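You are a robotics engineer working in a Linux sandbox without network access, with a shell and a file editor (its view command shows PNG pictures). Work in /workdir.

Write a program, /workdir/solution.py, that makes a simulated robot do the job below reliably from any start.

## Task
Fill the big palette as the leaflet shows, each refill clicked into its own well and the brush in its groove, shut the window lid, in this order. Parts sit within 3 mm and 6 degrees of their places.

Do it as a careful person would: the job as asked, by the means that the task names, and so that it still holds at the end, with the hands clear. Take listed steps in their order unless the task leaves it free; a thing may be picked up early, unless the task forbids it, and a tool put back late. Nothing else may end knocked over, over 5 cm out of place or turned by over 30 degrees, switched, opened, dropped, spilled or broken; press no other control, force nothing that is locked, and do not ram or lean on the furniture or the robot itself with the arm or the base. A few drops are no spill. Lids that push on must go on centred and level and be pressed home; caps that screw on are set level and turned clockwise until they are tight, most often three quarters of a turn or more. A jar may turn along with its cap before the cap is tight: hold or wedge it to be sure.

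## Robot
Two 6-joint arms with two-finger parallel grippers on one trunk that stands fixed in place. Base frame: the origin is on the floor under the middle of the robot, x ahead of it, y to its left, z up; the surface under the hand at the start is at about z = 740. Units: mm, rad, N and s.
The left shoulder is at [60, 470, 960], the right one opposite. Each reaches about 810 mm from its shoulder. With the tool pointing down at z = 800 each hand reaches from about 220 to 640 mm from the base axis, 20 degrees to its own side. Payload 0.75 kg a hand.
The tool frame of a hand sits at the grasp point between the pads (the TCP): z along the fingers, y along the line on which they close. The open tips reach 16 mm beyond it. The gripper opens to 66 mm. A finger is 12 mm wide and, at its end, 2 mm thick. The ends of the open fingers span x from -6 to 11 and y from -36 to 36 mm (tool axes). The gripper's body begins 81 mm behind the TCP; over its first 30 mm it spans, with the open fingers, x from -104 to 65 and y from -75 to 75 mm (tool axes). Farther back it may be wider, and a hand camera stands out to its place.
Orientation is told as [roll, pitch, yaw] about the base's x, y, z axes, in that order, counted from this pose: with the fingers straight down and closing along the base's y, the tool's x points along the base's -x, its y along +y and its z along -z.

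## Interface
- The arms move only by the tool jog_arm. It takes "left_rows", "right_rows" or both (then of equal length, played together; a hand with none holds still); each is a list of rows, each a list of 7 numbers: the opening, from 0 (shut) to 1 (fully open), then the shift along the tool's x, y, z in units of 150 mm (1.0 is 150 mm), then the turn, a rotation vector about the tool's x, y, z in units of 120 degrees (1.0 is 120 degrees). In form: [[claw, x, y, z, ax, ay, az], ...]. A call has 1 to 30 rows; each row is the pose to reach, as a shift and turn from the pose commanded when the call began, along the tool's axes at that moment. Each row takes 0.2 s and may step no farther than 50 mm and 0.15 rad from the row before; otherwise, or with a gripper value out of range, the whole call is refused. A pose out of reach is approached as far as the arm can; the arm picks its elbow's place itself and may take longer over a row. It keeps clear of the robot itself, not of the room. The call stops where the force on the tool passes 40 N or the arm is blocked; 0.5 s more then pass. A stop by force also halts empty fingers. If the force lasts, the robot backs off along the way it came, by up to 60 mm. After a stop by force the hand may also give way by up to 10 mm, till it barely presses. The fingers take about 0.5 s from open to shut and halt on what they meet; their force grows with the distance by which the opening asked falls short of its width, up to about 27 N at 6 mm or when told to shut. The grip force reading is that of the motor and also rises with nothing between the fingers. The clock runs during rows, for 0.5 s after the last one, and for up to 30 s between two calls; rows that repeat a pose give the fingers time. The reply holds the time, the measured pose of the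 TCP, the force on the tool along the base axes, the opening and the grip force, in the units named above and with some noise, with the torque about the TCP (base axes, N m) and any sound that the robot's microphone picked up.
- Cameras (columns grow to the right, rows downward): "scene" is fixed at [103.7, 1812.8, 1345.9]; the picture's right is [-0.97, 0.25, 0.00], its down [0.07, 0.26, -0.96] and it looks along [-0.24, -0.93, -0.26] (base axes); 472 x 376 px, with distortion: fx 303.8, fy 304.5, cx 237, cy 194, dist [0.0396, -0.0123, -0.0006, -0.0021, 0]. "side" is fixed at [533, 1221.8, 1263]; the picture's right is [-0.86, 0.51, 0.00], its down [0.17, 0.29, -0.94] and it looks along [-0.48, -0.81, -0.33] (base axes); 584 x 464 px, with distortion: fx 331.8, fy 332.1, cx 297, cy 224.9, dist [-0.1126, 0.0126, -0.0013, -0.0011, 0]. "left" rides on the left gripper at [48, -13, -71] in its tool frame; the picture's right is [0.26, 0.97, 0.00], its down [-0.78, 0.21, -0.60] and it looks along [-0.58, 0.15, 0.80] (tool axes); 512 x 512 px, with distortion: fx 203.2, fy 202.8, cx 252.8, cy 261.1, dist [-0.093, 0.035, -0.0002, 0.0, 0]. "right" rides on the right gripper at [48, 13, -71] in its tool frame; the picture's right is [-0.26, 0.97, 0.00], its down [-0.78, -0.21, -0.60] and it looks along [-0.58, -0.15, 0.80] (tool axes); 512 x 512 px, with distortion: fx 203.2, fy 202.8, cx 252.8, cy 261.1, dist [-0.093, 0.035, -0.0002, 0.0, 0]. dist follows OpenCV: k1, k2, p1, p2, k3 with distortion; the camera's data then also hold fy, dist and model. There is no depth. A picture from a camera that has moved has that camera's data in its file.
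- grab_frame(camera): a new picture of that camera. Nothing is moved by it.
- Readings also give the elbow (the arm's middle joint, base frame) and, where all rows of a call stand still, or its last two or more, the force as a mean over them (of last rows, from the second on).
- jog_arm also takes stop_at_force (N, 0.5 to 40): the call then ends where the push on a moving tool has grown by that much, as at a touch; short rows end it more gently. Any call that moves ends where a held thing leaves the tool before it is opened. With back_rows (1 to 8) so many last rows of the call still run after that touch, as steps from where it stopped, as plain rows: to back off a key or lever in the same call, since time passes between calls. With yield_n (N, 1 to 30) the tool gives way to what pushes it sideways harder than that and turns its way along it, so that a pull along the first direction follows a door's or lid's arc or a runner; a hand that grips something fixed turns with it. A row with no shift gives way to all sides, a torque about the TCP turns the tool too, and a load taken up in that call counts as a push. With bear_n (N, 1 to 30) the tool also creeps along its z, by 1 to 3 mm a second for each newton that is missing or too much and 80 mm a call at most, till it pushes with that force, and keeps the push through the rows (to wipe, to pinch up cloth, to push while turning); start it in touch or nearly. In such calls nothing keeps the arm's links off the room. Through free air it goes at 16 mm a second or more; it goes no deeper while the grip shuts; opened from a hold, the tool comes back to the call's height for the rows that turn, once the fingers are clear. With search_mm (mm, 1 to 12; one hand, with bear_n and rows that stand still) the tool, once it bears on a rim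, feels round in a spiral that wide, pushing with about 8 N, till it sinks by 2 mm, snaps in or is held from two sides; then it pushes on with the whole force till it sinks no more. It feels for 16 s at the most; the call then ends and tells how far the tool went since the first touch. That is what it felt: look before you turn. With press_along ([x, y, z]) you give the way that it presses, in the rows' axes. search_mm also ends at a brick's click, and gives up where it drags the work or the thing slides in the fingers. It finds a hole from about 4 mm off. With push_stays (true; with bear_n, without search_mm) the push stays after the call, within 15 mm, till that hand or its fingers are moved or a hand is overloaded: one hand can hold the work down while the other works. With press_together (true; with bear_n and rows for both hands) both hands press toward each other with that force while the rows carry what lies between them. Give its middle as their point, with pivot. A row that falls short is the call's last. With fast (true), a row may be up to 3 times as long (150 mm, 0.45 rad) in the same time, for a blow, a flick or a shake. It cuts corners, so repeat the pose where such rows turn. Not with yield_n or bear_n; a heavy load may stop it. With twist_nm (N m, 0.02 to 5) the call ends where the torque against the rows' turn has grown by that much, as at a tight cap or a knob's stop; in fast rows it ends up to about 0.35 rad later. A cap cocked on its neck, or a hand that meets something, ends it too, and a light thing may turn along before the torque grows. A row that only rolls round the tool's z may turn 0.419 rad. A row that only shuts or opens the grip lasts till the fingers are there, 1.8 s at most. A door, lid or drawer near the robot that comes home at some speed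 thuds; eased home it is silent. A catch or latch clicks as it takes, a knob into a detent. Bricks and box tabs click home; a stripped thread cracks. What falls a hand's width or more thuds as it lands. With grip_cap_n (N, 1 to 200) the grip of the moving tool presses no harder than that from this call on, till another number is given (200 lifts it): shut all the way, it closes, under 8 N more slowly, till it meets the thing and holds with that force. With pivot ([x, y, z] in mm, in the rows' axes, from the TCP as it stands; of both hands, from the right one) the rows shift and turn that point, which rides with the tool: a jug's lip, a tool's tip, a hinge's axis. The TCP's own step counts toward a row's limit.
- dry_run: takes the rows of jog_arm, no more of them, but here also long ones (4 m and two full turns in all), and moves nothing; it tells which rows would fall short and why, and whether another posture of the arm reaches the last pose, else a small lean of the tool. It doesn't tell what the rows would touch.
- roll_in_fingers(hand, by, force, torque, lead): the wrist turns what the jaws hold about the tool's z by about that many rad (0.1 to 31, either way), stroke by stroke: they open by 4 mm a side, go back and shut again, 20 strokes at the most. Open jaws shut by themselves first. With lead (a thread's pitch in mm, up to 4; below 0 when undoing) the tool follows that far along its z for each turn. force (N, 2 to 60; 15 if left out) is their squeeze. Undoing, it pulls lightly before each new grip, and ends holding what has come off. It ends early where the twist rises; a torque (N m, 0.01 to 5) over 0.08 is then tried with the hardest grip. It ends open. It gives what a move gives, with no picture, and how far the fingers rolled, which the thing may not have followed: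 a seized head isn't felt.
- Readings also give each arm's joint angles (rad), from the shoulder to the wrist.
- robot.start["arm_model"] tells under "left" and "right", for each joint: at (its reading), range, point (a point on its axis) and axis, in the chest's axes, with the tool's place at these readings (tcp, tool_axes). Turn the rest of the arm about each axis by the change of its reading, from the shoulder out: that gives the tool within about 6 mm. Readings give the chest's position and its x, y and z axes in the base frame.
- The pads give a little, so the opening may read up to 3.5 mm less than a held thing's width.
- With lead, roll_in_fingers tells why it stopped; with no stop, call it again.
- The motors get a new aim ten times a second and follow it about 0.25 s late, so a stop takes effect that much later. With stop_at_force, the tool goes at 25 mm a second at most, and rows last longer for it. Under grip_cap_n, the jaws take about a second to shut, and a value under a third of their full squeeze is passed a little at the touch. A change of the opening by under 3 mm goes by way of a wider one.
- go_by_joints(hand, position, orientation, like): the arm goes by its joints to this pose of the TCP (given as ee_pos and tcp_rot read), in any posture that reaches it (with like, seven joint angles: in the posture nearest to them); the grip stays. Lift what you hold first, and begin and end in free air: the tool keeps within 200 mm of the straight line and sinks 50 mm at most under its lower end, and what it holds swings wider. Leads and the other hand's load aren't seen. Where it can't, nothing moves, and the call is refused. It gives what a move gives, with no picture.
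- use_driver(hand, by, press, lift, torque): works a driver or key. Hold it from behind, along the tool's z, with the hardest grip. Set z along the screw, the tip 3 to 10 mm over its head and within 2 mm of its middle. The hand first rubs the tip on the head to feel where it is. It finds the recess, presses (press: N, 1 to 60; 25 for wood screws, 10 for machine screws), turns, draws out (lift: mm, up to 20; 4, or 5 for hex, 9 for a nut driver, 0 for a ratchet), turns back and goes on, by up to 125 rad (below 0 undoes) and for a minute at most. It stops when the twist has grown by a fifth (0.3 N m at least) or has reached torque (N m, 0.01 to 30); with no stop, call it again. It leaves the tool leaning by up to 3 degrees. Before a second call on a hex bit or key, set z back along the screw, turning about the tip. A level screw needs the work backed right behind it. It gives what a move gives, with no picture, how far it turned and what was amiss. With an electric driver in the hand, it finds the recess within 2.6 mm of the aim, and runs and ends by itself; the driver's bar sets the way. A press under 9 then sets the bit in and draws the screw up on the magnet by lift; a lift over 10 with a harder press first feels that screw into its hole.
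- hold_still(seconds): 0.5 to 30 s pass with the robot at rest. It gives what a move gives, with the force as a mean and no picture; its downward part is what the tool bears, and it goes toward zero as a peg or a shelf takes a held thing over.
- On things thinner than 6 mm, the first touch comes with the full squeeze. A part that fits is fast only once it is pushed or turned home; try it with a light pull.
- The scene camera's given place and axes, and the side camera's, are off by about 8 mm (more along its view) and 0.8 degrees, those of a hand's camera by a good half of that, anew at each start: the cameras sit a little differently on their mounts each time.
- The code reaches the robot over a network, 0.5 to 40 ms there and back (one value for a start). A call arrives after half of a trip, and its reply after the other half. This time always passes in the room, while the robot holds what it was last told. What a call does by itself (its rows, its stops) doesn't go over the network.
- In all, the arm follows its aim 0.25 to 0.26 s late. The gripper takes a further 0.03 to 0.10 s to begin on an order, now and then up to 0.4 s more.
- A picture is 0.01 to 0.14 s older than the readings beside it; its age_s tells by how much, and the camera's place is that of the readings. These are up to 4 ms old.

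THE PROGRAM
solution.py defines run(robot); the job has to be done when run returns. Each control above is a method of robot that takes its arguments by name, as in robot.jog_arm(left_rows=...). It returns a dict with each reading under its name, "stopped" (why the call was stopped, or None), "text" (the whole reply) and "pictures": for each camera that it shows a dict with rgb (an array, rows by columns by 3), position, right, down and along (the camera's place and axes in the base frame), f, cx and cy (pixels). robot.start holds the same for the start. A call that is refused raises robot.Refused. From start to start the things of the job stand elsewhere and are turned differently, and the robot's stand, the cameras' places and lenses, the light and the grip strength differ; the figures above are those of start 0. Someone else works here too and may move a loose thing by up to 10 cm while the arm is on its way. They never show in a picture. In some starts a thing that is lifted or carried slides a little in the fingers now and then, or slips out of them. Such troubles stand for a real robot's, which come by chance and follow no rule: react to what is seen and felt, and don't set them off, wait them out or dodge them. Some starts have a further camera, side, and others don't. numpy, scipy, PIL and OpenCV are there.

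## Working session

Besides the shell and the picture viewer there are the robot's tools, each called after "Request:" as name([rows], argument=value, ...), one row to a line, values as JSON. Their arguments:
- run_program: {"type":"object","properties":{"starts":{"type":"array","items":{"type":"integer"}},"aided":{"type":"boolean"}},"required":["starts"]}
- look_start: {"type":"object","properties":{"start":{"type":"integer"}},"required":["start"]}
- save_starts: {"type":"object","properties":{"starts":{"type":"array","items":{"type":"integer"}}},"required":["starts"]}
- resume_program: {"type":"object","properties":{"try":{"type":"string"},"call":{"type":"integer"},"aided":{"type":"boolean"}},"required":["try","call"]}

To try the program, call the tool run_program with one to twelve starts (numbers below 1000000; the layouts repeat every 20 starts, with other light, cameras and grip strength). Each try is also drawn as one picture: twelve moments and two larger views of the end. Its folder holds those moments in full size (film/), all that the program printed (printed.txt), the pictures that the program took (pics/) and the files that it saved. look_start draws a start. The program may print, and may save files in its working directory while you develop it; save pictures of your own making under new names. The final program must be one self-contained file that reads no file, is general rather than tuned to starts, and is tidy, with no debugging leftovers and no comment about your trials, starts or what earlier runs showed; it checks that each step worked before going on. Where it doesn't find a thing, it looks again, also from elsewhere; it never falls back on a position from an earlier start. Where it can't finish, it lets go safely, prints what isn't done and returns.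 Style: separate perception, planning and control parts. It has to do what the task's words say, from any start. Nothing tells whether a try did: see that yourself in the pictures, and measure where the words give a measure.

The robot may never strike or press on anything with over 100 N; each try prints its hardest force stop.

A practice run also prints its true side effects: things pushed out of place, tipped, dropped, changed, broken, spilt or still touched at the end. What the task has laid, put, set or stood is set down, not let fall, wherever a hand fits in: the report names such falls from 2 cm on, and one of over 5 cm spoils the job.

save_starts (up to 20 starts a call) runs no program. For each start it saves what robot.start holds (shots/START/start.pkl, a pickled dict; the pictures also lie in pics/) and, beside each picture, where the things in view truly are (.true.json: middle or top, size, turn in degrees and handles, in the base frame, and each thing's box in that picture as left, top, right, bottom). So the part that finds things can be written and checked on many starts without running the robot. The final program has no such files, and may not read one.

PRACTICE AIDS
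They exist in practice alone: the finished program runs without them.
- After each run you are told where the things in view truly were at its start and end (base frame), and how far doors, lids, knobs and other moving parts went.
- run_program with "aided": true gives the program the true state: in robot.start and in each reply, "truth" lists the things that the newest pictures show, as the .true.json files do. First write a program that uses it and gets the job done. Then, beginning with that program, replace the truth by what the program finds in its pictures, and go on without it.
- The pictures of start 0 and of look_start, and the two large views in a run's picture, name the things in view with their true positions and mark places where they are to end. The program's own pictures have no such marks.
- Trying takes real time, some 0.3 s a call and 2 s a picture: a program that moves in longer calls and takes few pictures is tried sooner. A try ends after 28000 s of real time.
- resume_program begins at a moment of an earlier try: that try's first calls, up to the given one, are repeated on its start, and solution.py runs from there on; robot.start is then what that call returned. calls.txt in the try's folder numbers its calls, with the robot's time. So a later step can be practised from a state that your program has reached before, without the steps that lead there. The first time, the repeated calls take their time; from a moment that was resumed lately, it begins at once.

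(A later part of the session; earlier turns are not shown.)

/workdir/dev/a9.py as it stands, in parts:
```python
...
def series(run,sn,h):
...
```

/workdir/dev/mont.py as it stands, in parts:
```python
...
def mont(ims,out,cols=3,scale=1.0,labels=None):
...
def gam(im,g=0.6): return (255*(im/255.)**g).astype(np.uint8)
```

```bash
cd /workdir; cat dev/x0.py dev/x1.py dev/lib.py dev/a9.py
```

```text
import pickle,time
np.set_printoptions(precision=1, suppress=True, linewidth=200)
U=np.array([1,1,1,DEG,DEG,DEG])
COL=dict(pearl=(30,0,0),gold=(15,0,45),copper=(0,30,40),rose=(8,25,-3),lilac=(2,22,-32),bronze=(-20,16,22),ivory=(25,-3,12),peach=(12,18,35),cherry=(-22,45,22),plum=(-22,32,-32),navy=(-22,10,-42),moss=(-12,-26,22),charcoal=(-30,0,-4))
LAY=dict(pearl=(70,232),gold=(-20,165),copper=(160,232),rose=(160,165),lilac=(-20,232),bronze=(70,165),ivory=(70,-212),peach=(104,-152),cherry=(138,-212),plum=(-32,-152),navy=(2,-212),moss=(172,-152),charcoal=(36,-152))
SH={k:(OBLONG if v[1]>0 else ROUND) for k,v in LAY.items()}
LOG=[]
class S: pal=None;pal0=None;done=[]
def visible(E,pic,cam,hand,w):
    eye=cam[:3,3]
    E=E[pic.shows(carry(inverse(cam),E.points))]
    for s in(-1,1):
        for B in FINGER_SOLIDS[s]: E=E[~B.hides(hand@pose((0,s*w/2,0)),eye,E.points)]
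    return E
def scene(pic,mount,w,held):
    def f(hand):
        cam=hand@mount;eye=cam[:3,3];e=carry(inverse(S.pal),eye)
        G=[palette_edges(e)]+[hollow_edges(s,m,e) for i,(s,m) in enumerate(WELLS) if list(LAY)[i] not in S.done]+[hollow_edges(GROOVE,GROOVE_MIDDLE,e)]
        E=Edges.joined(G)
        for k in S.done: E=E[~REFILL_SOLIDS[SH[k]].hides(pose(WELLS[list(LAY).index(k)][1]+UP*5),e,E.points)]
        E=Edges.joined([E]+[refill_edges(SH[k],np.array(COL[k],float)+(25,0,0),3.5).carried(pose(WELLS[list(LAY).index(k)][1]+UP*5)) for k in S.done])
        E=visible(E.carried(S.pal),pic,cam,hand,w)
        r=np.linalg.norm(E.points-eye,axis=1);E=E[(eye[2]/r**2*203>0.3)]
        if held: E=E[~REFILL_SOLIDS[held[0]].hides(hand@held[1],eye,E.points)]
        return E
    return f
def calib(A):
    pic=Picture(A.robot.start['pictures'][A.side]);m0=inverse(A.model.rest_tool@TIPS_IN_TOOL)@pic.camera_as_read
    E=finger_edges(66.);F=EdgeFitter(pic,np.eye(4),True)
    f=F.fit(lambda p:E,m0,spread((3.5,3.5,5),0.35))
    f=F.fit(lambda p:E,f.place,spread((3.5,3.5,5),0.3))
    A.mount=f.place;print('mount',f.found,f.sought)
def down(yaw,tilt=0): return turn(UP*yaw*DEG)@Arm.TOOL_AT_REST@turn((0,-tilt*DEG,0))
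def look(A,held=None,first=False):
    pic=A.snap();prior=A.tracker.expect(A.joints,S.pal);F=EdgeFitter(pic,A.mount,True);sc=scene(pic,A.mount,A.opening,held)
    if first:
        c=[F.fit(sc,nudged(prior.place,np.random.default_rng(k).standard_normal(6)*[4,4,4,.04,.04,.04]),spread(5,2)) for k in range(10)]
        g=max(c,key=lambda c:c.found);wide=Fit(g.place,spread(3,1));fit=F.fit(sc,wide.place,wide.covariance);prior=wide
    else: fit=F.fit(sc,prior.place,prior.covariance)
    if fit.share>.4 and fit.found>25: S.pal=A.tracker.learn(A.joints,S.pal,prior,fit)
    print(' look',fit.found,fit.sought,step_between(prior.place,fit.place)/U,'pal',(step_between(S.pal0,S.pal)/U)[[0,1,5]])
    LOG.append(('pic',A.side,A.hand,A.mount,A.opening))
    return pic
def fit_refill(A,pic,k,guess,cov):
    hand=A.hand;cam=hand@A.mount
    def f(pl):
        E=refill_edges(SH[k],np.array(COL[k],float))
        return visible(E.carried(pl),pic,cam,hand,A.opening).carried(inverse(pl))
    fit=EdgeFitter(pic,cam,False).fit(f,guess,cov)
    print(' refill',k,fit.found,fit.sought,fit.place[:3,3]-S.P,turn_vector(fit.place[:3,:3])/DEG,np.sqrt(np.diag(fit.covariance))/U)
    return fit
def state(A,tag,goal=None,k=None):
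    r=A.reply
    LOG.append(('st',tag,A.side,A.joints,A.aim,A.droop.copy(),r))
    tr=[(np.array(t['centre'])-S.P-[0,0,752],t.get('yaw'),t.get('tilt')) for t in r.get('truth',[]) if k and k in t['name']]
    print(tag,A.hand[:3,3]-S.P,'' if goal is None else step_between(goal,A.hand)/U,'F',A.force,'w',A.opening,(r['stopped'] or '')[:90],A.heard or '','|',*(tr[0] if tr else ()));A.heard=[]
def setup(robot):
    R=Arm(robot,'right');L=Arm(robot,'left')
    S.P=np.array([t['centre'] for t in robot.start['truth'] if 'palette' in t['name']][0])+[-2,0,-754];S.pal=S.pal0=pose(S.P)
    for A in(R,L): calib(A)
    return R,L,S.P
def tilt_for(A,pts):
    sh=A.model.points[1];t=0
    for p in pts:
        d=p[:2]-sh[:2];need=abs(d[1])-np.sqrt(max(580**2-d[0]**2,0));t=max(t,np.degrees(np.arcsin(np.clip(need/200,0,1))))
    return t

class Spy:
    def __init__(s,r): s.r=r;s.start=r.start;s.Refused=r.Refused
    def __getattr__(s,n):
        def f(**k):
            d=getattr(s.r,n)(**k);LOG.append(('call',n,k,{a:b for a,b in d.items() if a!='pictures'}))
            if d['stopped']: print('STOP',d.get('t'),d['stopped'])
            return d
        return f
def touch(A,x,y):
    ax=down(90 if A.side=='right' else -90);A.claw=0
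    g=pose(S.P+(x,y,0),ax);A.move(raised(g,12));A.settle(raised(g,5),(1,1,1.5));A.move(raised(g,-1),free=False)
    A.push(g,np.array((0,0,-5.)));state(A,'touch palette',g);b=A.hand[2,3];A.move(raised(g,25),free=False);return b
def one(A,k,cap,bias,inhand,depth=3.5):
    wi=list(LAY).index(k);sg=1 if A.side=='right' else -1
    pl=S.pal0@pose((*LAY[k],7));seat=lambda:S.pal@pose(WELLS[wi][1]+UP*5)
    tilt=tilt_for(A,[pl[:3,3],seat()[:3,3]]);print('=====',k,tilt,cap)
    ax=down(90*sg,tilt);W=SH[k].half_x*2
    A.claw=min(1,(W+14)/66)
    A.move(raised(A.hand,5),pose(pl[:3,3]+UP*22,ax));pic=look(A)
    pl=fit_refill(A,pic,k,pl,spread((3,3,.3),(.3,.3,2))).place
    g=pose(pl[:3,3]-UP*(depth-bias),pl[:3,:3]@ax)
    A.move(raised(g,8));A.move(g);A.settle(g)
    A.grip(0,grip_cap_n=cap);state(A,'grip',g,k)
    held=inverse(A.hand)@pl
    A.move(raised(g,18))
    A.move(raised(seat(),19)@inverse(held));A.move(raised(seat(),11)@inverse(held))
    if A.opening<20: state(A,'LOST',None,k);return
    pic=look(A,(SH[k],held));f=fit_refill(A,pic,k,A.hand@held,spread((1,1,.6),(2,2,2)));state(A,'hover',None,k)
    held=inverse(A.hand)@f.place;print('held',held[:3,3])
    ax=turn(UP*(yaw_of(S.pal)-yaw_of(f.place))*(SH[k] is OBLONG))@A.hand[:3,:3]
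    g=pose(seat()[:3,3]-ax@held[:3,3],ax);ok=A.settle(raised(g,5.5))
    A.move(raised(g,2),free=False);state(A,'touch',g,k)
    for f in (2,2,4)+((7,10,14) if inhand else ()):
        A.push(pose((*g[:2,3],A.hand[2,3]),ax),np.array((0,0,-f)));sn='snap' in A.heard;state(A,'push%d'%f,g,k)
        if sn:break
    A.push(A.hand,np.array((0,0,-1)));A.grip(W+6);state(A,'open',g,k)
    A.move(raised(g,20),free=False,stride=8);state(A,'up',None,k)
    for B in S.arms: B.tracker.doubt_palette(1.5,.7)
    pic=look(A);fit_refill(A,pic,k,seat(),spread((1,1,1),(2,2,.3)))
    A.grip(0,grip_cap_n=200,rows=1);g=pose(seat()[:3,3]+UP*bias,ax);A.move(raised(g,5));A.settle(raised(g,5),(1,1,1.5));state(A,'above',g,k)
    A.move(g,free=False)
    for f in (2,4,6,9,12,16,20,25):
        A.push(pose((*g[:2,3],A.hand[2,3]),ax),np.array((0,0,-f)));state(A,'press%d'%f,g,k)
    A.push(A.hand,np.array((0,0,-1)),rows=3);state(A,'ease',g,k);A.move(raised(g,25),free=False,stride=10);state(A,'up',None,k);A.grip(45,rows=1)
    for B in S.arms: B.tracker.doubt_palette(1.5,.7)
    pic=look(A);fit_refill(A,pic,k,seat(),spread((1,1,1),(2,2,.3)));S.done.append(k)
def run(robot):
  try:
    robot=Spy(robot)
    R,L,P=setup(robot);S.arms=R,L
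    W=lambda x,y,z:P+(x,y,z)
    R.move(pose(W(0,-300,200),down(90)))
    A=L
    A.move(pose(W(0,60,130),down(0)));look(A,first=True)
    A.move(pose(W(0,90,80),down(-90)));look(A)
    A.move(pose(W(0,0,50),down(-90)));look(A);b=touch(A,10,90)
    for k,ih in zip(list(LAY)[:3],(0,1,0)): one(A,k,12,b,ih)
    L.move(raised(L.hand,50),pose(W(0,300,200),down(-90)))
    A=R
    A.move(pose(W(0,-60,130),down(0)));look(A,first=True)
    A.move(pose(W(0,-90,80),down(90)));look(A);b=touch(A,10,-90)
    for k,ih in zip(list(LAY)[6:9],(0,1,0)): one(A,k,12,b,ih)
  finally: pickle.dump(LOG,open('log.pkl','wb'))
import glob,sys,pickle,time
sys.path.insert(0,'/workdir/dev')
_src=''.join(open(f).read() for f in sorted(glob.glob('/workdir/src/*.py')))
open('/tmp/_sol.py','w').write(_src)
sys.path.insert(0,'/tmp')
from _sol import *
import _sol
from mont import mont,gam
np.set_printoptions(precision=2, suppress=True, linewidth=200)
def bgr(pic): return (np.clip(cv2.cvtColor(pic.lab,cv2.COLOR_Lab2BGR),0,1)**0.7*255).astype(np.uint8)
def draw(pic,pts,s=2,im=None,col=(0,0,255)):
    if im is None: im=cv2.resize(bgr(pic),None,fx=s,fy=s,interpolation=cv2.INTER_CUBIC)
    for u in pic.project(pts[pic.shows(pts)]): cv2.circle(im,tuple((((u+.5)*s-.5)*16).astype(int)),13,col,-1,cv2.LINE_AA,4)
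    return im
from lib import *
from kin import toolR
def series(run,sn,h):
    st=pickle.load(open(f'shots/{sn}/start.pkl','rb'));M=ArmModel(st,h)
    def rq(d): return solve_joints(M.forward,pose(d[h+'_ee_pos'],toolR(d[h+'_tcp_rot'])),np.array(d[h+'_joint angles'])[M.JOINTS])
    q=rq(st);aim=q;out=[]
    for l in pickle.load(open(f'runs/{run}/log.pkl','rb')):
        if l[0]!='call' or l[1]!='jog_arm' or h+'_rows' not in l[2]: continue
        T=M.forward(aim)[0];aims=[];a=aim
        for r in l[2][h+'_rows']:
            a=solve_joints(M.forward,T@pose(np.array(r[1:4])*150,turn(np.array(r[4:])*120*DEG)),a);aims.append(a)
        q1=rq(l[3]);out.append((q,aim,np.array(aims),q1,M.forward(q1)[0][2,3]-756-16.7,l[3][h+'_wrist_force'],-M.forward(q1,pose((0,0,-130)))[1][2]))
        q=q1;aim=q1 if l[3]['stopped'] else aims[-1]
    return out
if __name__=='__main__':
  im=np.full((1000,1800,3),255,np.uint8)
  for hi,h in enumerate(('left','right')):
    o=series(sys.argv[1],int(sys.argv[2]),h)
    for j in range(6):
        x0,y0=j*300+150,hi*500+250
        cv2.line(im,(x0-140,y0),(x0+140,y0),(0,0,0));cv2.line(im,(x0,y0-240),(x0,y0+240),(0,0,0))
        for k in(-20,-10,10,20): cv2.line(im,(x0-140,y0-k*8),(x0+140,y0-k*8),(200,200,200))
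        for q,aim,aims,q1,z,F,g in o:
            if z<10: continue
            dq=(q1-q)[j]*1e3;lag=(q1-aims[-1])[j]*1e3
            cv2.circle(im,(int(x0+np.arcsinh(dq/2)*22),int(y0-lag*8)),3,(int(np.clip((g[1]-250)/1.5,0,255)),0,int(255-np.clip((g[1]-250)/1.5,0,255))),-1)
    print(np.percentile([x[6] for x in o],[0,50,100],axis=0))
  cv2.imwrite('v/a.png',im)
```

```bash
cd /workdir; ls start0/pics runs/003_start0 runs/003_start0/pics runs/009_start0 shots/0 shots/0/pics; cat dev/mont.py; cat shots/0/pics/*left*.true.json | head -c 3500; sed -n 1,200p runs/009_start0/printed.txt | head -60
```

```text
runs/003_start0:
calls.txt
film
film.png
log.pkl
pics
printed.txt
solution.py

runs/003_start0/pics:
000_left.json
000_left.png
000_right.json
000_right.png
000_scene.json
000_scene.png
000_side.json
000_side.png
004_right.json
004_right.png
006_right.json
006_right.png
008_right.json
008_right.png
010_right.json
010_right.png
013_right.json
013_right.png
015_right.json
015_right.png
017_right.json
017_right.png
020_right.json
020_right.png
022_right.json
022_right.png
024_right.json
024_right.png
026_right.json
026_right.png
029_right.json
029_right.png
031_right.json
031_right.png
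035_right.json
035_right.png
037_right.json
037_right.png
039_right.json
039_right.png
041_right.json
041_right.png
044_right.json
044_right.png
046_left.json
046_left.png
048_left.json
048_left.png
050_left.json
050_left.png
054_left.json
054_left.png
057_left.json
057_left.png
059_left.json
059_left.png

runs/009_start0:
calls.txt
film
film.png
log.pkl
pics
printed.txt
solution.py

shots/0:
pics
start.pkl

shots/0/pics:
000_left.json
000_left.png
000_left.true.json
000_right.json
000_right.png
000_right.true.json
000_scene.json
000_scene.png
000_scene.true.json
000_side.json
000_side.png
000_side.true.json

start0/pics:
000_left.json
000_left.png
000_right.json
000_right.png
000_scene.json
000_scene.png
000_side.json
000_side.png
import sys,glob,cv2,numpy as np
def mont(ims,out,cols=3,scale=1.0,labels=None):
    t=[]
    for i,im in enumerate(ims):
        im=cv2.resize(im,None,fx=scale,fy=scale,interpolation=cv2.INTER_CUBIC if scale>1 else cv2.INTER_AREA)
        if labels: cv2.putText(im,str(labels[i]),(4,16),0,0.5,(0,255,255),1)
        t.append(im)
    H=max(i.shape[0] for i in t);W=max(i.shape[1] for i in t)
    t=[np.pad(i,((0,H-i.shape[0]),(0,W-i.shape[1]),(0,0))) for i in t]
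    while len(t)%cols: t.append(t[0]*0)
    cv2.imwrite(out,np.vstack([np.hstack(t[i:i+cols]) for i in range(0,len(t),cols)]))
def gam(im,g=0.6): return (255*(im/255.)**g).astype(np.uint8)
{"time_s": 0.0, "things": [{"name": "pink eye brush", "centre": [375.0, -330.0, 761.0], "size": [140.0, 12.0, 12.0], "yaw": 0.0, "tilt": 0, "foot_top_z": [755.0, 767.0]}, {"name": "pearl highlighter refill", "centre": [375.0, 172.0, 759.0], "size": [28.0, 49.0, 8.0], "yaw": -90.0, "tilt": 0, "foot_top_z": [755.0, 763.0], "box": [294, 172, 322, 207]}, {"name": "gold highlighter refill", "centre": [285.0, 105.0, 759.0], "size": [28.0, 49.0, 8.0], "yaw": -90.0, "tilt": 0, "foot_top_z": [755.0, 763.0], "box": [267, 87, 299, 135]}, {"name": "copper highlighter refill", "centre": [465.0, 172.0, 759.0], "size": [28.0, 49.0, 8.0], "yaw": -90.0, "tilt": 0, "foot_top_z": [755.0, 763.0], "box": [279, 225, 303, 251]}, {"name": "rose highlighter refill", "centre": [465.0, 105.0, 759.0], "size": [28.0, 49.0, 8.0], "yaw": -90.0, "tilt": 0, "foot_top_z": [755.0, 763.0], "box": [244, 218, 265, 247]}, {"name": "lilac highlighter refill", "centre": [285.0, 172.0, 759.0], "size": [28.0, 49.0, 8.0], "yaw": -90.0, "tilt": 0, "foot_top_z": [755.0, 763.0], "box": [312, 101, 349, 147]}, {"name": "bronze highlighter refill", "centre": [375.0, 105.0, 759.0], "size": [28.0, 49.0, 8.0], "yaw": -90.0, "tilt": 0, "foot_top_z": [755.0, 763.0], "box": [254, 162, 279, 199]}, {"name": "ivory eyeshadow refill", "centre": [375.0, -272.0, 759.0], "size": [26.0, 26.0, 8.0], "yaw": 90.0, "tilt": 0, "foot_top_z": [755.0, 763.0], "box": [-30, 112, -14, 136]}, {"name": "peach eyeshadow refill", "centre": [409.0, -212.0, 759.0], "size": [26.0, 26.0, 8.0], "yaw": 90.0, "tilt": 0, "foot_top_z": [755.0, 763.0], "box": [30, 155, 56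, 176]}, {"name": "cherry eyeshadow refill", "centre": [443.0, -272.0, 759.0], "size": [26.0, 26.0, 8.0], "yaw": 90.0, "tilt": 0, "foot_top_z": [755.0, 763.0], "box": [-14, 170, 19, 192]}, {"name": "plum eyeshadow refill", "centre": [273.0, -212.0, 759.0], "size": [26.0, 26.0, 8.0], "yaw": 90.0, "tilt": 0, "foot_top_z": [755.0, 763.0], "box": [-78, -57, -18, 19]}, {"name": "navy eyeshadow refill", "centre": [307.0, -272.0, 759.0], "size": [26.0, 26.0, 8.0], "yaw": 90.0, "tilt": 0, "foot_top_z": [755.0, 763.0]}, {"name": "moss eyeshadow refill", "centre": [477.0, -212.0, 759.0], "size": [26.0, 26.0, 8.0], "yaw": 90.0, "tilt": 0, "foot_top_z": [755.0, 763.0], "box": [50, 202, 72, 220]}, {"name": "charcoal eyeshadow refill", "centre": [341.0, -212.0, 759.0], "size": [26.0, 26.0, 8.0], "yaw": 90.0, "tilt": 0, "foot_top_z": [755.0, 763.0], "box": [-10, 82, 34, 117]}, {"name": "window lid", "centre": [445.0, -60.0, 750.0], "handles": [[516.0, -60.0, 758.0]], "moves": "turns", "axis": [0.0, 1.0, 0.0], "pivot": [375.0, -60.0, 758.0], "now": 180.0, "shut_open": [0.0, 180.0], "box": [70, 143, 230, 251]}, {"name": "big refill palette", "centre": [307.0, -60.0, 754.0], "size": [222.0, 139.0, 12.0], "yaw": -90.0, "tilt": 0, "foot_top_z": [748.0, 760.0], "box": [-14, -51, 248, 177]}]}mount 115 116
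mount 116 116
 look 418 568 [-0.  -0.1  0.1  0.  -0.  -0. ] pal [0. 0. 0.]
 look 346 481 [0.4 0.3 0.6 0.  0.6 0.1] pal [0. 0. 0.]
 look 350 445 [-0.4 -0.9 -0.6 -0.3 -0.1  0.1] pal [0. 0. 0.]
touch palette [12.1 89.1  2. ] [ 2.1 -0.9  2.  -0.5 -0.6 -0. ] F [ 3.  -2.6  7.4] w 0.0   |
===== pearl 0 12
 look 35 66 [-0.8  0.5 -0.6  0.1 -0.  -0.1] pal [0. 0. 0.]
 refill pearl 60 60 [ 69.9 232.6   6.9] [0.1 0.  0. ] [0.1 0.2 0.3 0.3 0.3 0.5]
grip [ 70.6 233.    5.7] [ 0.7  0.4  0.3 -0.3 -0.7 -0.3] F [-1.   1.3  0.1] w 48.3   | [ 71. 233.   8.] -90.0 2
 look 217 266 [ 0.6  0.4 -0.1 -0.   0.1  0. ] pal [0. 0. 0.]
 refill pearl 41 45 [-31.6  87.1  17.4] [-1.5 -0.8 -0.6] [0.3 0.3 0.5 0.9 1.4 0.8]
hover [-31.6  87.   16. ]  F [ 1.1 -0.4  3.8] w 48.3   | [-32.  88.  18.] -90.0 2
held [ 0.1  0.  -1.4]
touch [-34.1  84.3   7. ] [ 1.9 -2.3  3.4 -0.4 -0.5  0.2] F [ 5.3 -9.1 -0.9] w 48.3   | [-34.  85.   9.] -89.0 3
push2 [-36.7  86.5   6.4] [-0.7 -0.1  2.8 -0.2  0.1 -0.3] F [ 2.4 -5.9 -2.3] w 48.3   | [-37.  87.   9.] -89.0 3
push2 [-36.6  86.8   6.4] [-0.6  0.1  2.8 -0.1  0.2 -0.1] F [-3.   7.7  1.3] w 48.3   | [-37.  87.   9.] -89.0 3
push4 [-36.2  86.4   6.3] [-0.2 -0.3  2.7 -0.1 -0.1 -0.1] F [0.8 0.4 3.7] w 48.3   | [-36.  87.   9.] -89.0 3
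open [-36.5  87.    6.3] [-0.5  0.4  2.7  0.1 -0.1  0. ] F [ 0.   3.5 -0.8] w 55.6   | [-36.  87.   7.] -90.0 0
up [-37.3  86.1  23.9]  F [-1.3 -1.3 -5.5] w 55.6   | [-36.  87.   7.] -90.0 0
 look 242 337 [ 0.2 -0.2  0.   0.1  0.  -0.1] pal [-0.   0.3  0.1]
 refill pearl 59 60 [-35.6  87.1   6.5] [-0.8 -0.3  0.1] [0.2 0.2 0.5 1.  1.1 0.3]
above [-35.2  86.   13. ] [ 0.9 -0.9  6.  -0.1 -0.3  0.2] F [-0.1 -1.7 -0.2] w 0.0   | [-36.  87.   7.] -90.0 0
press2 [-38.   87.7   8.3] [-1.9  0.7  1.3  0.   0.2 -0.2] F [-2.1  2.9  1.2] w 0.0   | [-36.  87.   7.] -90.0 0
press4 [-38.2  88.    6.7] [-2.   1.  -0.4  0.1  0.3 -0.2] F [-2.8  6.4  2.9] w 0.0  ['snap'] | [-36.  87.   6.] -90.0 0
press6 [-38.1  87.9   6.4] [-1.9  0.9 -0.7  0.1  0.3 -0. ] F [-2.5  5.1  9.1] w 0.0   | [-36.  87.   6.] -90.0 0
press9 [-38.   87.8   6.3] [-1.9  0.8 -0.7  0.1  0.1  0.1] F [-3.6  5.7 13. ] w 0.0   | [-36.  87.   6.] -90.0 0
press12 [-38.   87.7   6.2] [-1.8  0.7 -0.9  0.1  0.3  0.2] F [ 0.5 -2.4 16.8] w 0.0   | [-36.  87.   6.] -90.0 0
press16 [-38.   87.7   6.2] [-1.8  0.7 -0.9  0.1  0.3  0.2] F [-2.   3.4 20.7] w 0.0   | [-36.  87.   6.] -90.0 0
press20 [-37.8  87.6   6.2] [-1.6  0.6 -0.9  0.1  0.3  0.2] F [-0.8  2.4 23.1] w 0.0   | [-36.  87.   6.] -90.0 0
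press25 [-37.8  87.4   6. ] [-1.7  0.5 -1.  -0.1  0.4  0.1] F [ 2.2 -5.3 27.5] w 0.0   | [-36.  87.   5.] -90.0 0
ease [-38.8  88.    6.5] [-2.7  1.  -0.6  0.1  0.7  0.2] F [-4.8  7.7  1.8] w 0.0   | [-36.  87.   6.] -90.0 0
up [-36.7  88.4  30.2]  F [ 0.8  0.1 -5.8] w 0.0   | [-36.  87.   6.] -90.0 0
 look 250 338 [ 0.1  0.1  0.2 -0.   0.   0. ] pal [-0.2  0.1  0.1]
 refill pearl 56 56 [-35.8  87.2   5.5] [-0.6  0.1  0.1] [0.2 0.2 0.6 1.1 1.1 0.3]
===== gold 0 12
 look 204 296 [ 0.   0.4 -0.3 -0.1 -0.   0.1] pal [-0.2 -0.   0.1]
 refill gold 58 58 [-20.2 165.6   7.1] [-0.  -0.   0.1] [0.2 0.1 0.3 0.3 0.3 0.4]
grip [-19.1 166.3   5.6] [ 1.1  0.7 -0.   0.3 -0.3 -0.2] F [-0.4  3.  -0.1] w 48.5   | [-19. 165.   8.] -90.0 2
 look 266 347 [-0.3 -0.1 -0.   0.2 -0.   0.1] pal [-0.1  0.   0. ]
 refill gold 41 44 [-33.1  52.2  15. ] [-0.6 -2.   0.2] [0.3 0.3 0.5 0.9 1.4 0.7]
hover [-32.8  52.7  13.4]  F [-2.8  8.2  2.1] w 48.5   | [-33.  52.  16.] -90.0 2
held [-0.4 -0.3 -1.6]
touch [-33.   51.6   6. ] [ 2.9 -0.9  2.6 -0.3 -0.4  0.1] F [ 3.3 -4.6  2.3] w 48.5   | [-33.  51.   8.] -90.0 2
push2 [-34.3  53.1   5.7] [ 1.6  0.6  2.4 -0.  -0.2  0.1] F [-1.2  4.9  0.6] w 48.5   | [-34.  53.   8.] -90.0 2
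push2 [-34.7  53.1   5.7] [ 1.2  0.6  2.4  0.1 -0.1  0.1] F [0.5 1.7 2.6] w 48.5   | [-34.  53.   8.] -90.0 2
push4 [-36.9  52.5   3.7] [-1.   0.   0.4  0.  -0.1 -0. ] F [-1.6  5.7  4.7] w 48.5  ['snap'] | [-37.  52.   6.] -90.0 2
open [-37.   53.3   3.2] [-1.1  0.8 -0.2  0.2 -0.1  0. ] F [-1.2  4.9  0.6] w 55.5   | [-37.  52.   6.] -90.0 0
up [-37.7  53.7  20.5]  F [-0.9 -0.4 -4.4] w 55.5   | [-37.  52.   6.] -90.0 0
 look 285 397 [ 0.9 -0.7 -0.1  0.1 -0.  -0.1] pal [-0.9  0.8  0.1]
 refill gold 58 58 [-37.1  52.9   5.8] [-0.3 -0.6  0.1] [0.2 0.2 0.5 1.  1.  0.3]
above [-37.6  52.6  11.4] [-0.5 -0.1  4.4 -0.1 -0.   0.2] F [-2.1  4.7  0.3] w 0.2   | [-37.  52.   6.] -90.0 0
press2 [-36.9  51.8   6.3] [ 0.1 -0.9 -0.7 -0.3 -0.   0.2] F [0.7 0.9 3.7] w 0.2   | [-37.  52.   6.] -90.0 0
press4 [-37.1  52.2   6.3] [-0.1 -0.6 -0.8 -0.1  0.1  0.1] F [-0.7  2.   8.3] w 0.2   | [-37.  52.   6.] -90.0 0
press6 [-37.   52.1   6.1] [ 0.1 -0.7 -0.9 -0.1 -0.   0.1] F [ 2.1 -5.9 11.9] w 0.2   | [-37.  52.   6.] -90.0 0
press9 [-37.1  52.1   6.1] [-0.1 -0.7 -0.9  0.  -0.1  0.1] F [ 0.6  0.5 14. ] w 0.2   | [-37.  52.   6.] -90.0 0
press12 [-37.1  52.1   6.1] [-0.1 -0.7 -1.  -0.1  0.1  0.2] F [ 0.4  1.1 16.1] w 0.2   | [-37.  52.   6.] -90.0 0
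press16 [-37.1  52.    5.9] [-0.1 -0.7 -1.1 -0.2  0.1  0.2] F [-0.4  4.9 19.5] w 0.2   | [-37.  52.   6.] -90.0 0
press20 [-37.1  52.    5.9] [-0.1 -0.8 -1.1  0.   0.2  0.2] F [-3.   6.6 22.8] w 0.2   | [-37.  52.   6.] -90.0 0
press25 [-37.3  51.6   5.8] [-0.3 -1.2 -1.2 -0.   0.1  0.3] F [-0.8  3.5 28. ] w 0.2   | [-37.  52.   5.] -90.0 0
```

View /workdir/start0/pics/000_left.png

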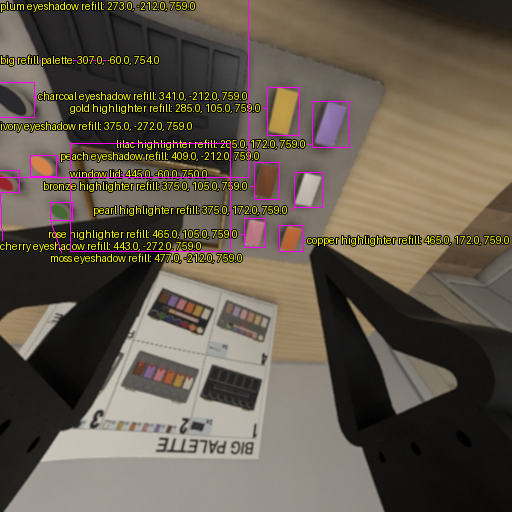

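View /workdir/start0/pics/000_side.png

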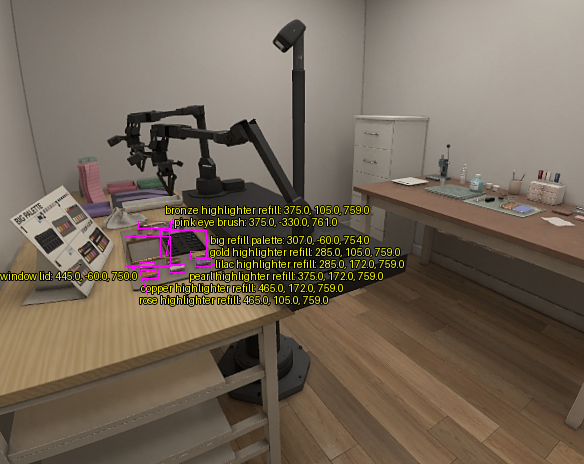

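```bash
cd /workdir; cat > dev/b1.py <<'E'
from lib import *
fs=sorted(glob.glob('runs/003_start0/pics/0*_right.png'))[1:]
mont([gam(cv2.imread(fs[i]),.75) for i in (0,2,4,9,11,12)],'v/a.png',3,1.0,[fs[i][-14:] for i in (0,2,4,9,11,12)])
E
python dev/b1.py
```

```text
(no output)
```

View /workdir/v/a.png

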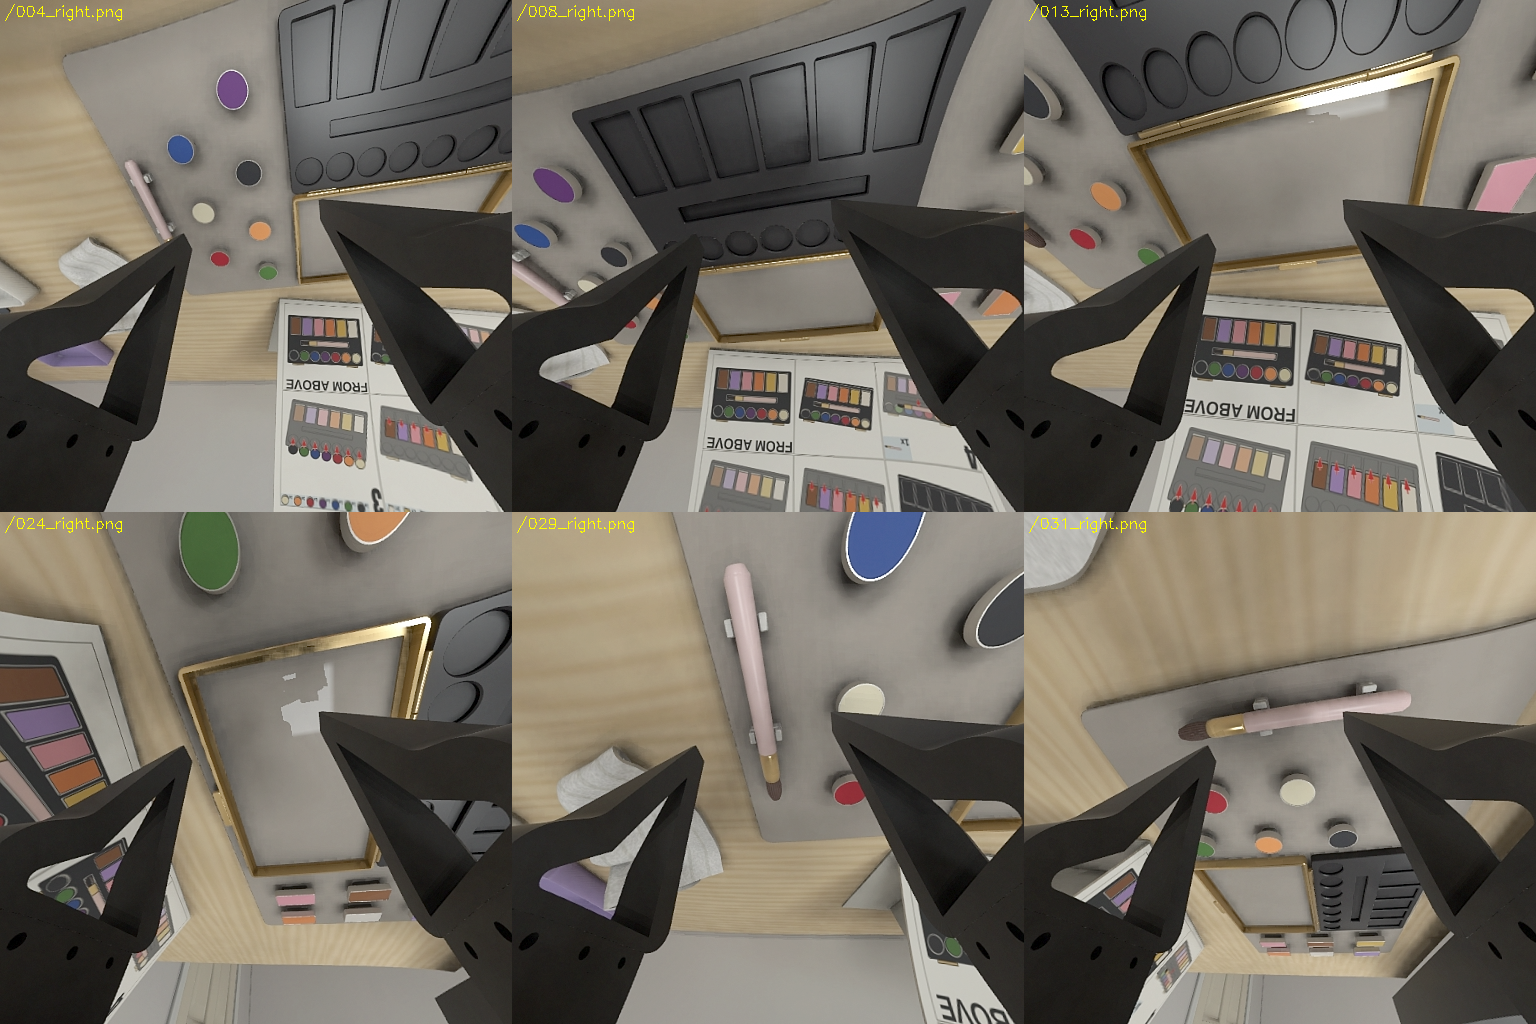

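```bash
cd /workdir; cat > dev/b1.py <<'E'
from lib import *
fs=sorted(glob.glob('runs/003_start0/pics/0*_right.png'))[1:]
I=[gam(cv2.imread(f),.75) for f in fs]
c=lambda i,x,y,w,h,s:cv2.resize(I[i][y:y+h,x:x+w],None,fx=s,fy=s,interpolation=cv2.INTER_CUBIC)
mont([c(9,160,130,128,256,4),c(11,180,40,128,256,4),np.vstack([c(12,140,150,280,100,3)[:, :840],c(4,180,230,168,60,5),c(8,120,130,280,140,3)])],'v/a.png',3,1.0)
E
python dev/b1.py; python - <<'E'
import pickle
L=pickle.load(open('/workdir/runs/003_start0/log.pkl','rb'))
print(type(L),len(L)); print(L[0].keys() if hasattr(L[0],'keys') else [type(x) for x in L[0]])
E
cat dev/a6.py
```

```text
<class 'list'> 51
[<class 'str'>, <class 'str'>, <class 'list'>, <class 'dict'>, <class 'dict'>, <class 'numpy.ndarray'>, <class 'numpy.ndarray'>]
from lib import *
from kin import Kin,toolR
COL=dict(pearl=(30,0,0),gold=(15,0,45),copper=(0,30,40),rose=(8,25,-3),lilac=(2,22,-32),bronze=(-20,16,22),ivory=(25,-3,12),peach=(12,18,35),cherry=(-22,45,22),plum=(-22,32,-32),navy=(-22,10,-42),moss=(-12,-26,22),charcoal=(-30,0,-4))
LAY=dict(pearl=(70,232),gold=(-20,165),copper=(160,232),rose=(160,165),lilac=(-20,232),bronze=(70,165),ivory=(70,-212),peach=(104,-152),cherry=(138,-212),plum=(-32,-152),navy=(2,-212),moss=(172,-152),charcoal=(36,-152))
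SH={k:(OBLONG if v[1]>0 else ROUND) for k,v in LAY.items()}
def scene(pic,mount,w,parts='pwbr'):
    def f(hand):
        cam=hand@mount;eye=cam[:3,3]
        G=[]
        if 'p' in parts:G+=[palette_edges(eye)]
        if 'b' in parts:G+=[board_edges(eye)]
        if 'w' in parts:G+=[hollow_edges(s,m,eye) for s,m in WELLS]+[hollow_edges(GROOVE,GROOVE_MIDDLE,eye)]
        if 'r' in parts:G+=[refill_edges(SH[k],np.array(COL[k],float),3.5).carried(pose((*LAY[k],7))) for k in LAY]
        E=Edges.joined(G);E=E[pic.shows(carry(inverse(cam),E.points))]
        d=E.points-eye;r=np.linalg.norm(d,axis=1);E=E[(eye[2]/r**2*203>0.3)]
        for s in(-1,1):
            for S in FINGER_SOLIDS[s]: E=E[~S.hides(hand@pose((0,s*w/2,0)),eye,E.points)]
        return E
    return f
def read_hand(d,h): return pose(d[h+'_ee_pos'],toolR(d[h+'_tcp_rot']))@TIPS_IN_TOOL
def calib(st,h):
    pic=Picture(st['pictures'][h]);m0=inverse(read_hand(st,h))@pic.camera_as_read
    E=finger_edges(66.);F=EdgeFitter(pic,np.eye(4),True)
    f=F.fit(lambda p:E,m0,spread((3.5,3.5,5),0.35))
    f=F.fit(lambda p:E,f.place,spread((3.5,3.5,5),0.3))
    return f,m0
if __name__=='__main__':
  res={}
  for run in sys.argv[1:]:
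    st,P=pickle.load(open(run+'/start.pkl','rb'));L=[l for l in pickle.load(open(run+'/log.pkl','rb')) if l[0]=='pic']
    for h in('right','left'):
        f,m0=calib(st,h);mount=f.place;print(run,h,step_between(m0,mount)/[1,1,1,DEG,DEG,DEG],f.found,f.sought)
        corr=None;out=[];rows=[]
        for l in L:
            if l[1]!=h: continue
            pic=Picture(l[3]['pictures'][h]);rd=pose(-P)@pic.camera_as_read@inverse(m0)
            rd=pose(-P)@read_hand(l[4],h)
            F=EdgeFitter(pic,mount,True);t=time.time()
            if corr is None:
                cands=[]
                for k in range(12):
                    g=nudged(rd,np.random.default_rng(k).standard_normal(6)*[4,4,4,.04,.04,.04])
                    cands.append(F.fit(scene(pic,mount,66),g,spread(5,2)))
                print([c.found for c in cands]);fit=max(cands,key=lambda c:c.found)
            else: fit=F.fit(scene(pic,mount,66),nudged(rd,corr),spread(3,1))
            fit=F.fit(scene(pic,mount,66),fit.place,spread(3,1))
            if fit.share>.6 or corr is None: corr=step_between(rd,fit.place)
            rows.append((np.array(l[4][h+'_joint angles']),rd,fit,l[4][h+'_wrist_force'],pic))
            if len(sys.argv)==2: print(l[2],rd[:3,3],step_between(rd,fit.place)/[1,1,1,DEG,DEG,DEG],fit.found,fit.sought,np.sqrt(np.diag(fit.covariance))/[1,1,1,DEG,DEG,DEG],round(time.time()-t,2))
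        print(np.round([r[2].share for r in rows],2))
        res[run,h]=(st,P,mount,[r[:4] for r in rows])
  pickle.dump(res,open('v/cal.pkl','wb'))
```

View /workdir/v/a.png

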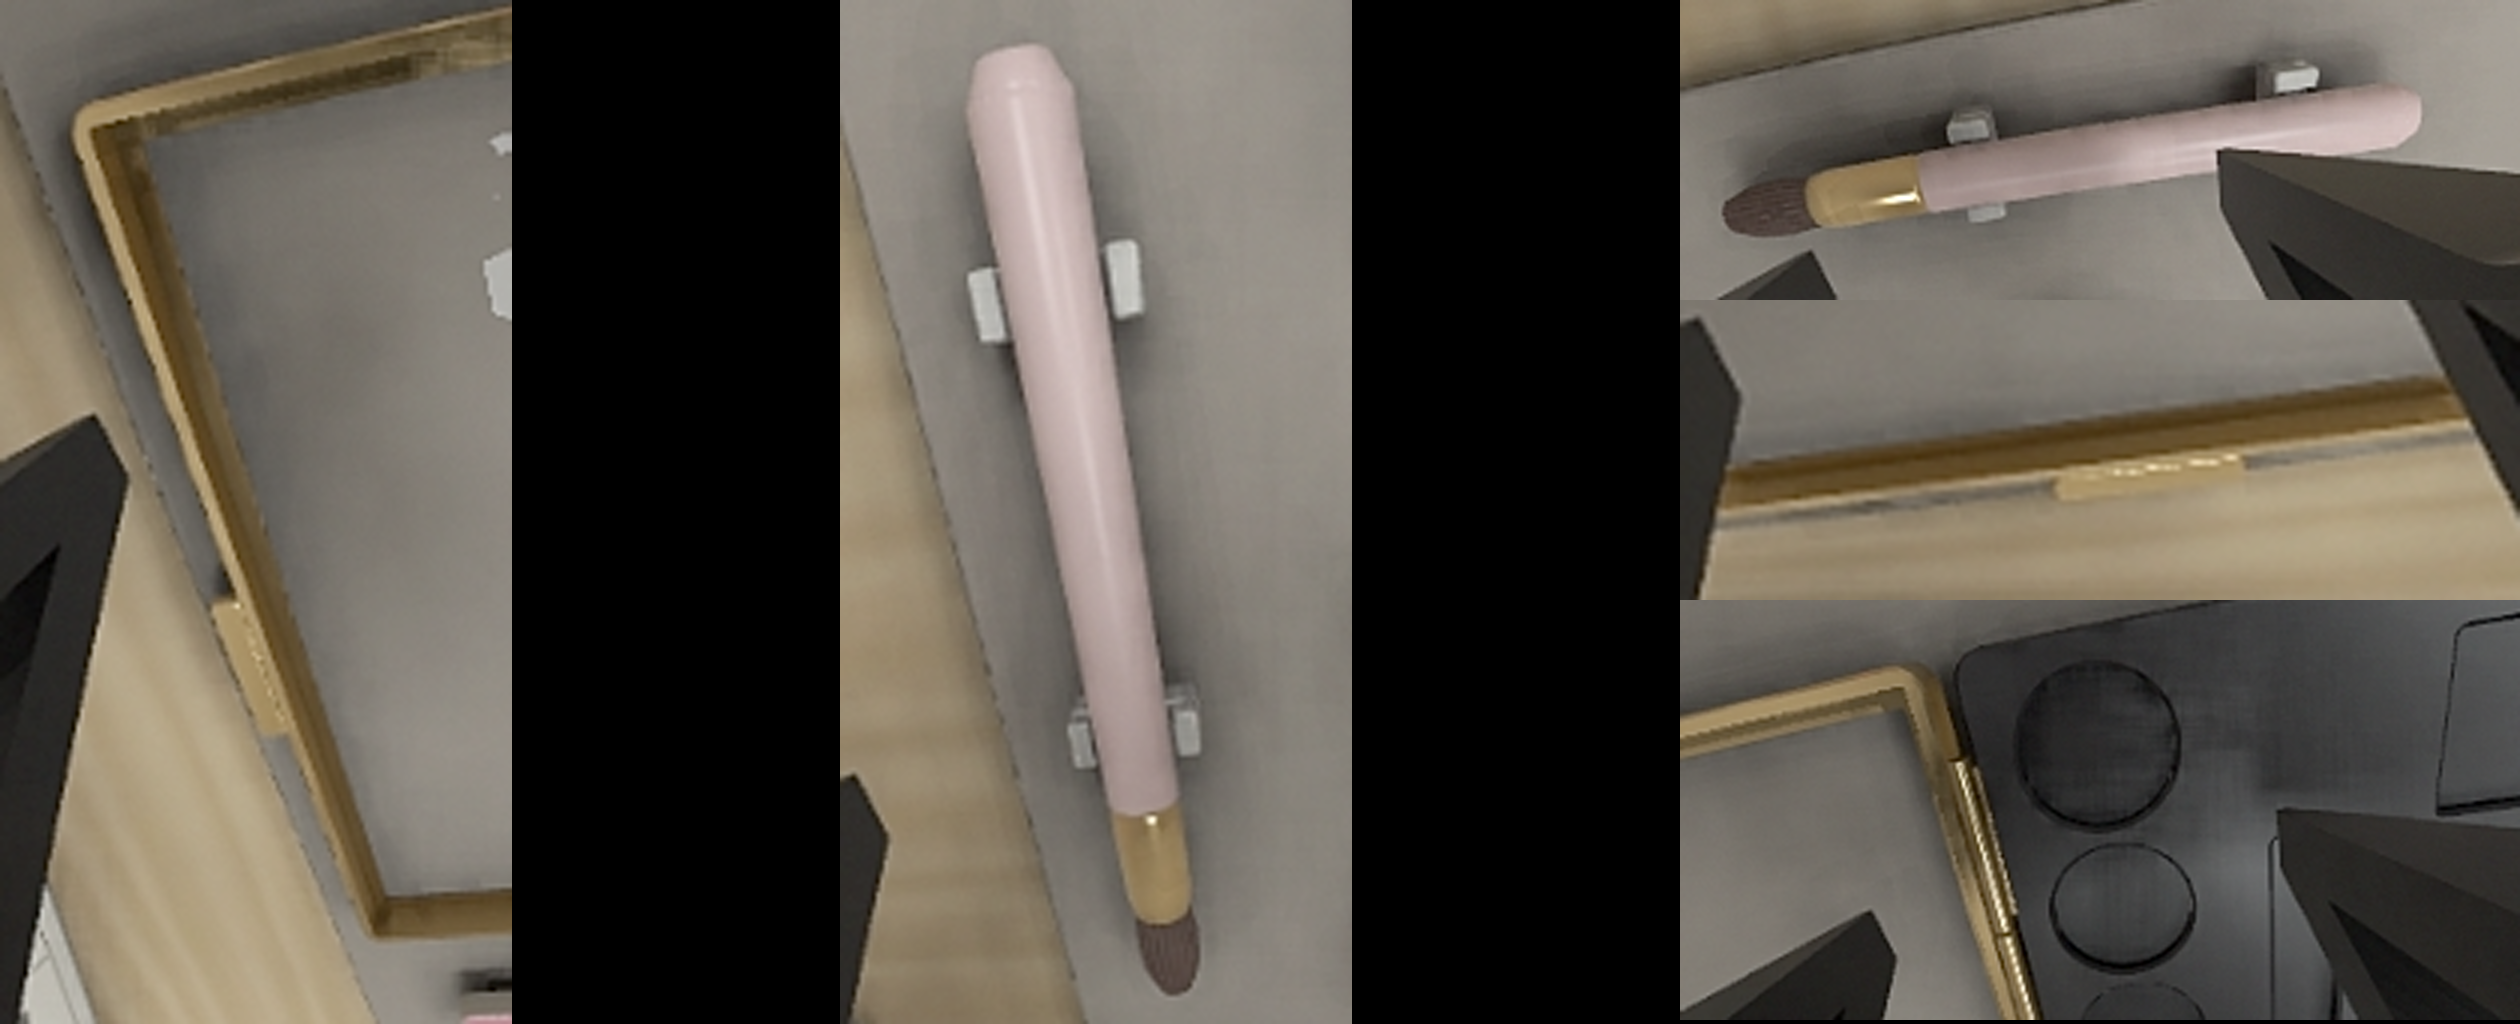

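```bash
cd /workdir; cat > dev/b2.py <<'E'
from a9 import *
np.set_printoptions(precision=1)
for h in ('left','right'):
    o=series('009_start0',0,h)
    print(h)
    for q,aim,aims,q1,z,F,g in o[:62] if h=='left' else []:
        if z<9: continue
        print('%4.0f %2d g%3.0f %3.0f'%(z,len(aims),g[1],g[2]),' '.join('%6.1f'%x for x in np.clip((q1-q)*1e3,-99,99)),'| lag0',' '.join('%5.1f'%x for x in ((q-aim)*1e3)[[1,2]]),'| lag',' '.join('%5.1f'%x for x in (q1-aims[-1])*1e3))
E
python dev/b2.py; python - <<'E'
import pickle,numpy as np
st=pickle.load(open('/workdir/shots/0/start.pkl','rb'))
for h in ('left','right'):
    m=st['arm_model'][h];print({k:np.round(v,2).tolist() for k,v in m.items()})
print(st.keys())
E
```

```text
left
 127  6 g531 295   99.0   99.0   98.1   -2.1  -99.0   99.0 | lag0   0.0   0.0 | lag  -2.0 -12.5   9.8  -0.9 -12.9  -6.7
  76 15 g509 279  -13.3  -30.9   99.0   18.9  -99.0  -99.0 | lag0 -12.5   9.8 | lag   6.9  19.6 -13.2  -7.5   7.4  13.2
  45  5 g589 298   74.6   99.0  -99.0   -9.5   99.0   67.4 | lag0  19.6 -13.2 | lag  -4.1  18.4 -41.2  -1.2  28.1  -3.4
  20  3 g509 262    0.3  -40.8    0.2    8.0   65.1   -3.7 | lag0 -13.2 -17.0 | lag  -1.3  22.5  -5.1  -5.3   6.8   5.1
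  26  9 g431 231  -99.0  -99.0   99.0    2.2  -99.0  -99.0 | lag0  22.5  -5.1 | lag   3.7  13.1  -6.6   4.4   0.1   6.1
  12  2 g432 225   -0.1   32.2   -0.2    0.5  -32.0   -0.8 | lag0  13.1  -6.6 | lag   4.2 -13.4   7.6   6.5  -2.0   0.6
  20  2 g433 229   -0.2  -35.4   -5.8    8.5   60.7   -1.9 | lag0   2.0  -2.6 | lag   2.4  10.2  12.0   0.6  -3.9   0.0
  18  9 g492 254   99.0   99.0  -99.0  -17.9   99.0   99.0 | lag0  10.2  12.0 | lag  -7.0  -5.4   5.2   1.4   1.3  -8.0
  14  2 g493 254    0.3    7.1    6.1   -0.6  -32.5   10.0 | lag0  -5.4   5.2 | lag  -8.1 -11.7  -0.6  -9.5  -3.5   0.6
   9  2 g495 252    0.1    0.2   -8.8   -2.2    4.7   -0.5 | lag0   7.8   2.5 | lag  -2.1   8.8  -6.4  -2.1  11.0   1.4
   9  2 g495 253    0.2   -0.3   -0.1   -0.2   -5.0    0.3 | lag0   8.8  -6.4 | lag  -2.0   8.3 -12.5  -5.7  12.0   2.2
  21  4 g492 256   -0.6  -31.3   -9.3    8.7   42.0   -4.9 | lag0   1.7  -3.7 | lag   3.0  20.2  -0.3  -5.2   4.9   6.7
  22  1 g492 256    0.1   -0.1   -2.4   -5.1   -0.1   -1.0 | lag0  20.2  -0.3 | lag   3.1  20.0  -2.7 -10.3   4.8   5.7
  15  2 g492 254   -0.1   10.5    9.1    1.8  -39.1    1.3 | lag0  20.0  -2.7 | lag   1.8 -11.1  -9.1  -4.1   1.7  -0.5
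  10  2 g491 251    0.1   10.0   -1.5   -6.0   20.4    0.1 | lag0 -11.1  -9.1 | lag  -1.8  -6.1  -4.5  -2.6   7.6  -5.0
  11  2 g491 252   -0.4   -1.5    1.7   -0.9  -14.1    7.4 | lag0  -6.1  -4.5 | lag  -2.3   3.3  -1.3  -6.9   2.5   0.3
  28  4 g491 257    0.6  -41.9  -13.1  -12.7   57.7    2.9 | lag0  -2.3  -6.0 | lag  -3.1  20.3  -0.6  -2.5   5.2  -1.6
  30  1 g491 259   -0.2   -4.4    0.5   -5.4   -7.3    1.0 | lag0  20.3  -0.6 | lag  -3.3  15.9  -0.1  -7.9  -2.1  -0.6
  28  6 g432 233  -99.0  -99.0   99.0   28.5  -99.0  -99.0 | lag0  15.9  -0.1 | lag   3.5   9.2  -3.1  -2.7  -3.1   1.6
  12  2 g432 225    0.5   36.4    2.2   -8.2  -35.2    6.7 | lag0   9.2  -3.1 | lag   2.3  -9.7  -5.4   1.1  -4.4  -3.8
rightTraceback (most recent call last):
  File "<stdin>", line 4, in <module>
    return _wrapfunc(a, 'round', decimals=decimals, out=out)
    return _wrapit(obj, method, *args, **kwds)
    result = getattr(arr, method)(*args, **kwds)
numpy._core._exceptions._UFuncOutputCastingError: Cannot cast ufunc 'multiply' output from dtype('float64') to dtype('bool') with casting rule 'same_kind'
```

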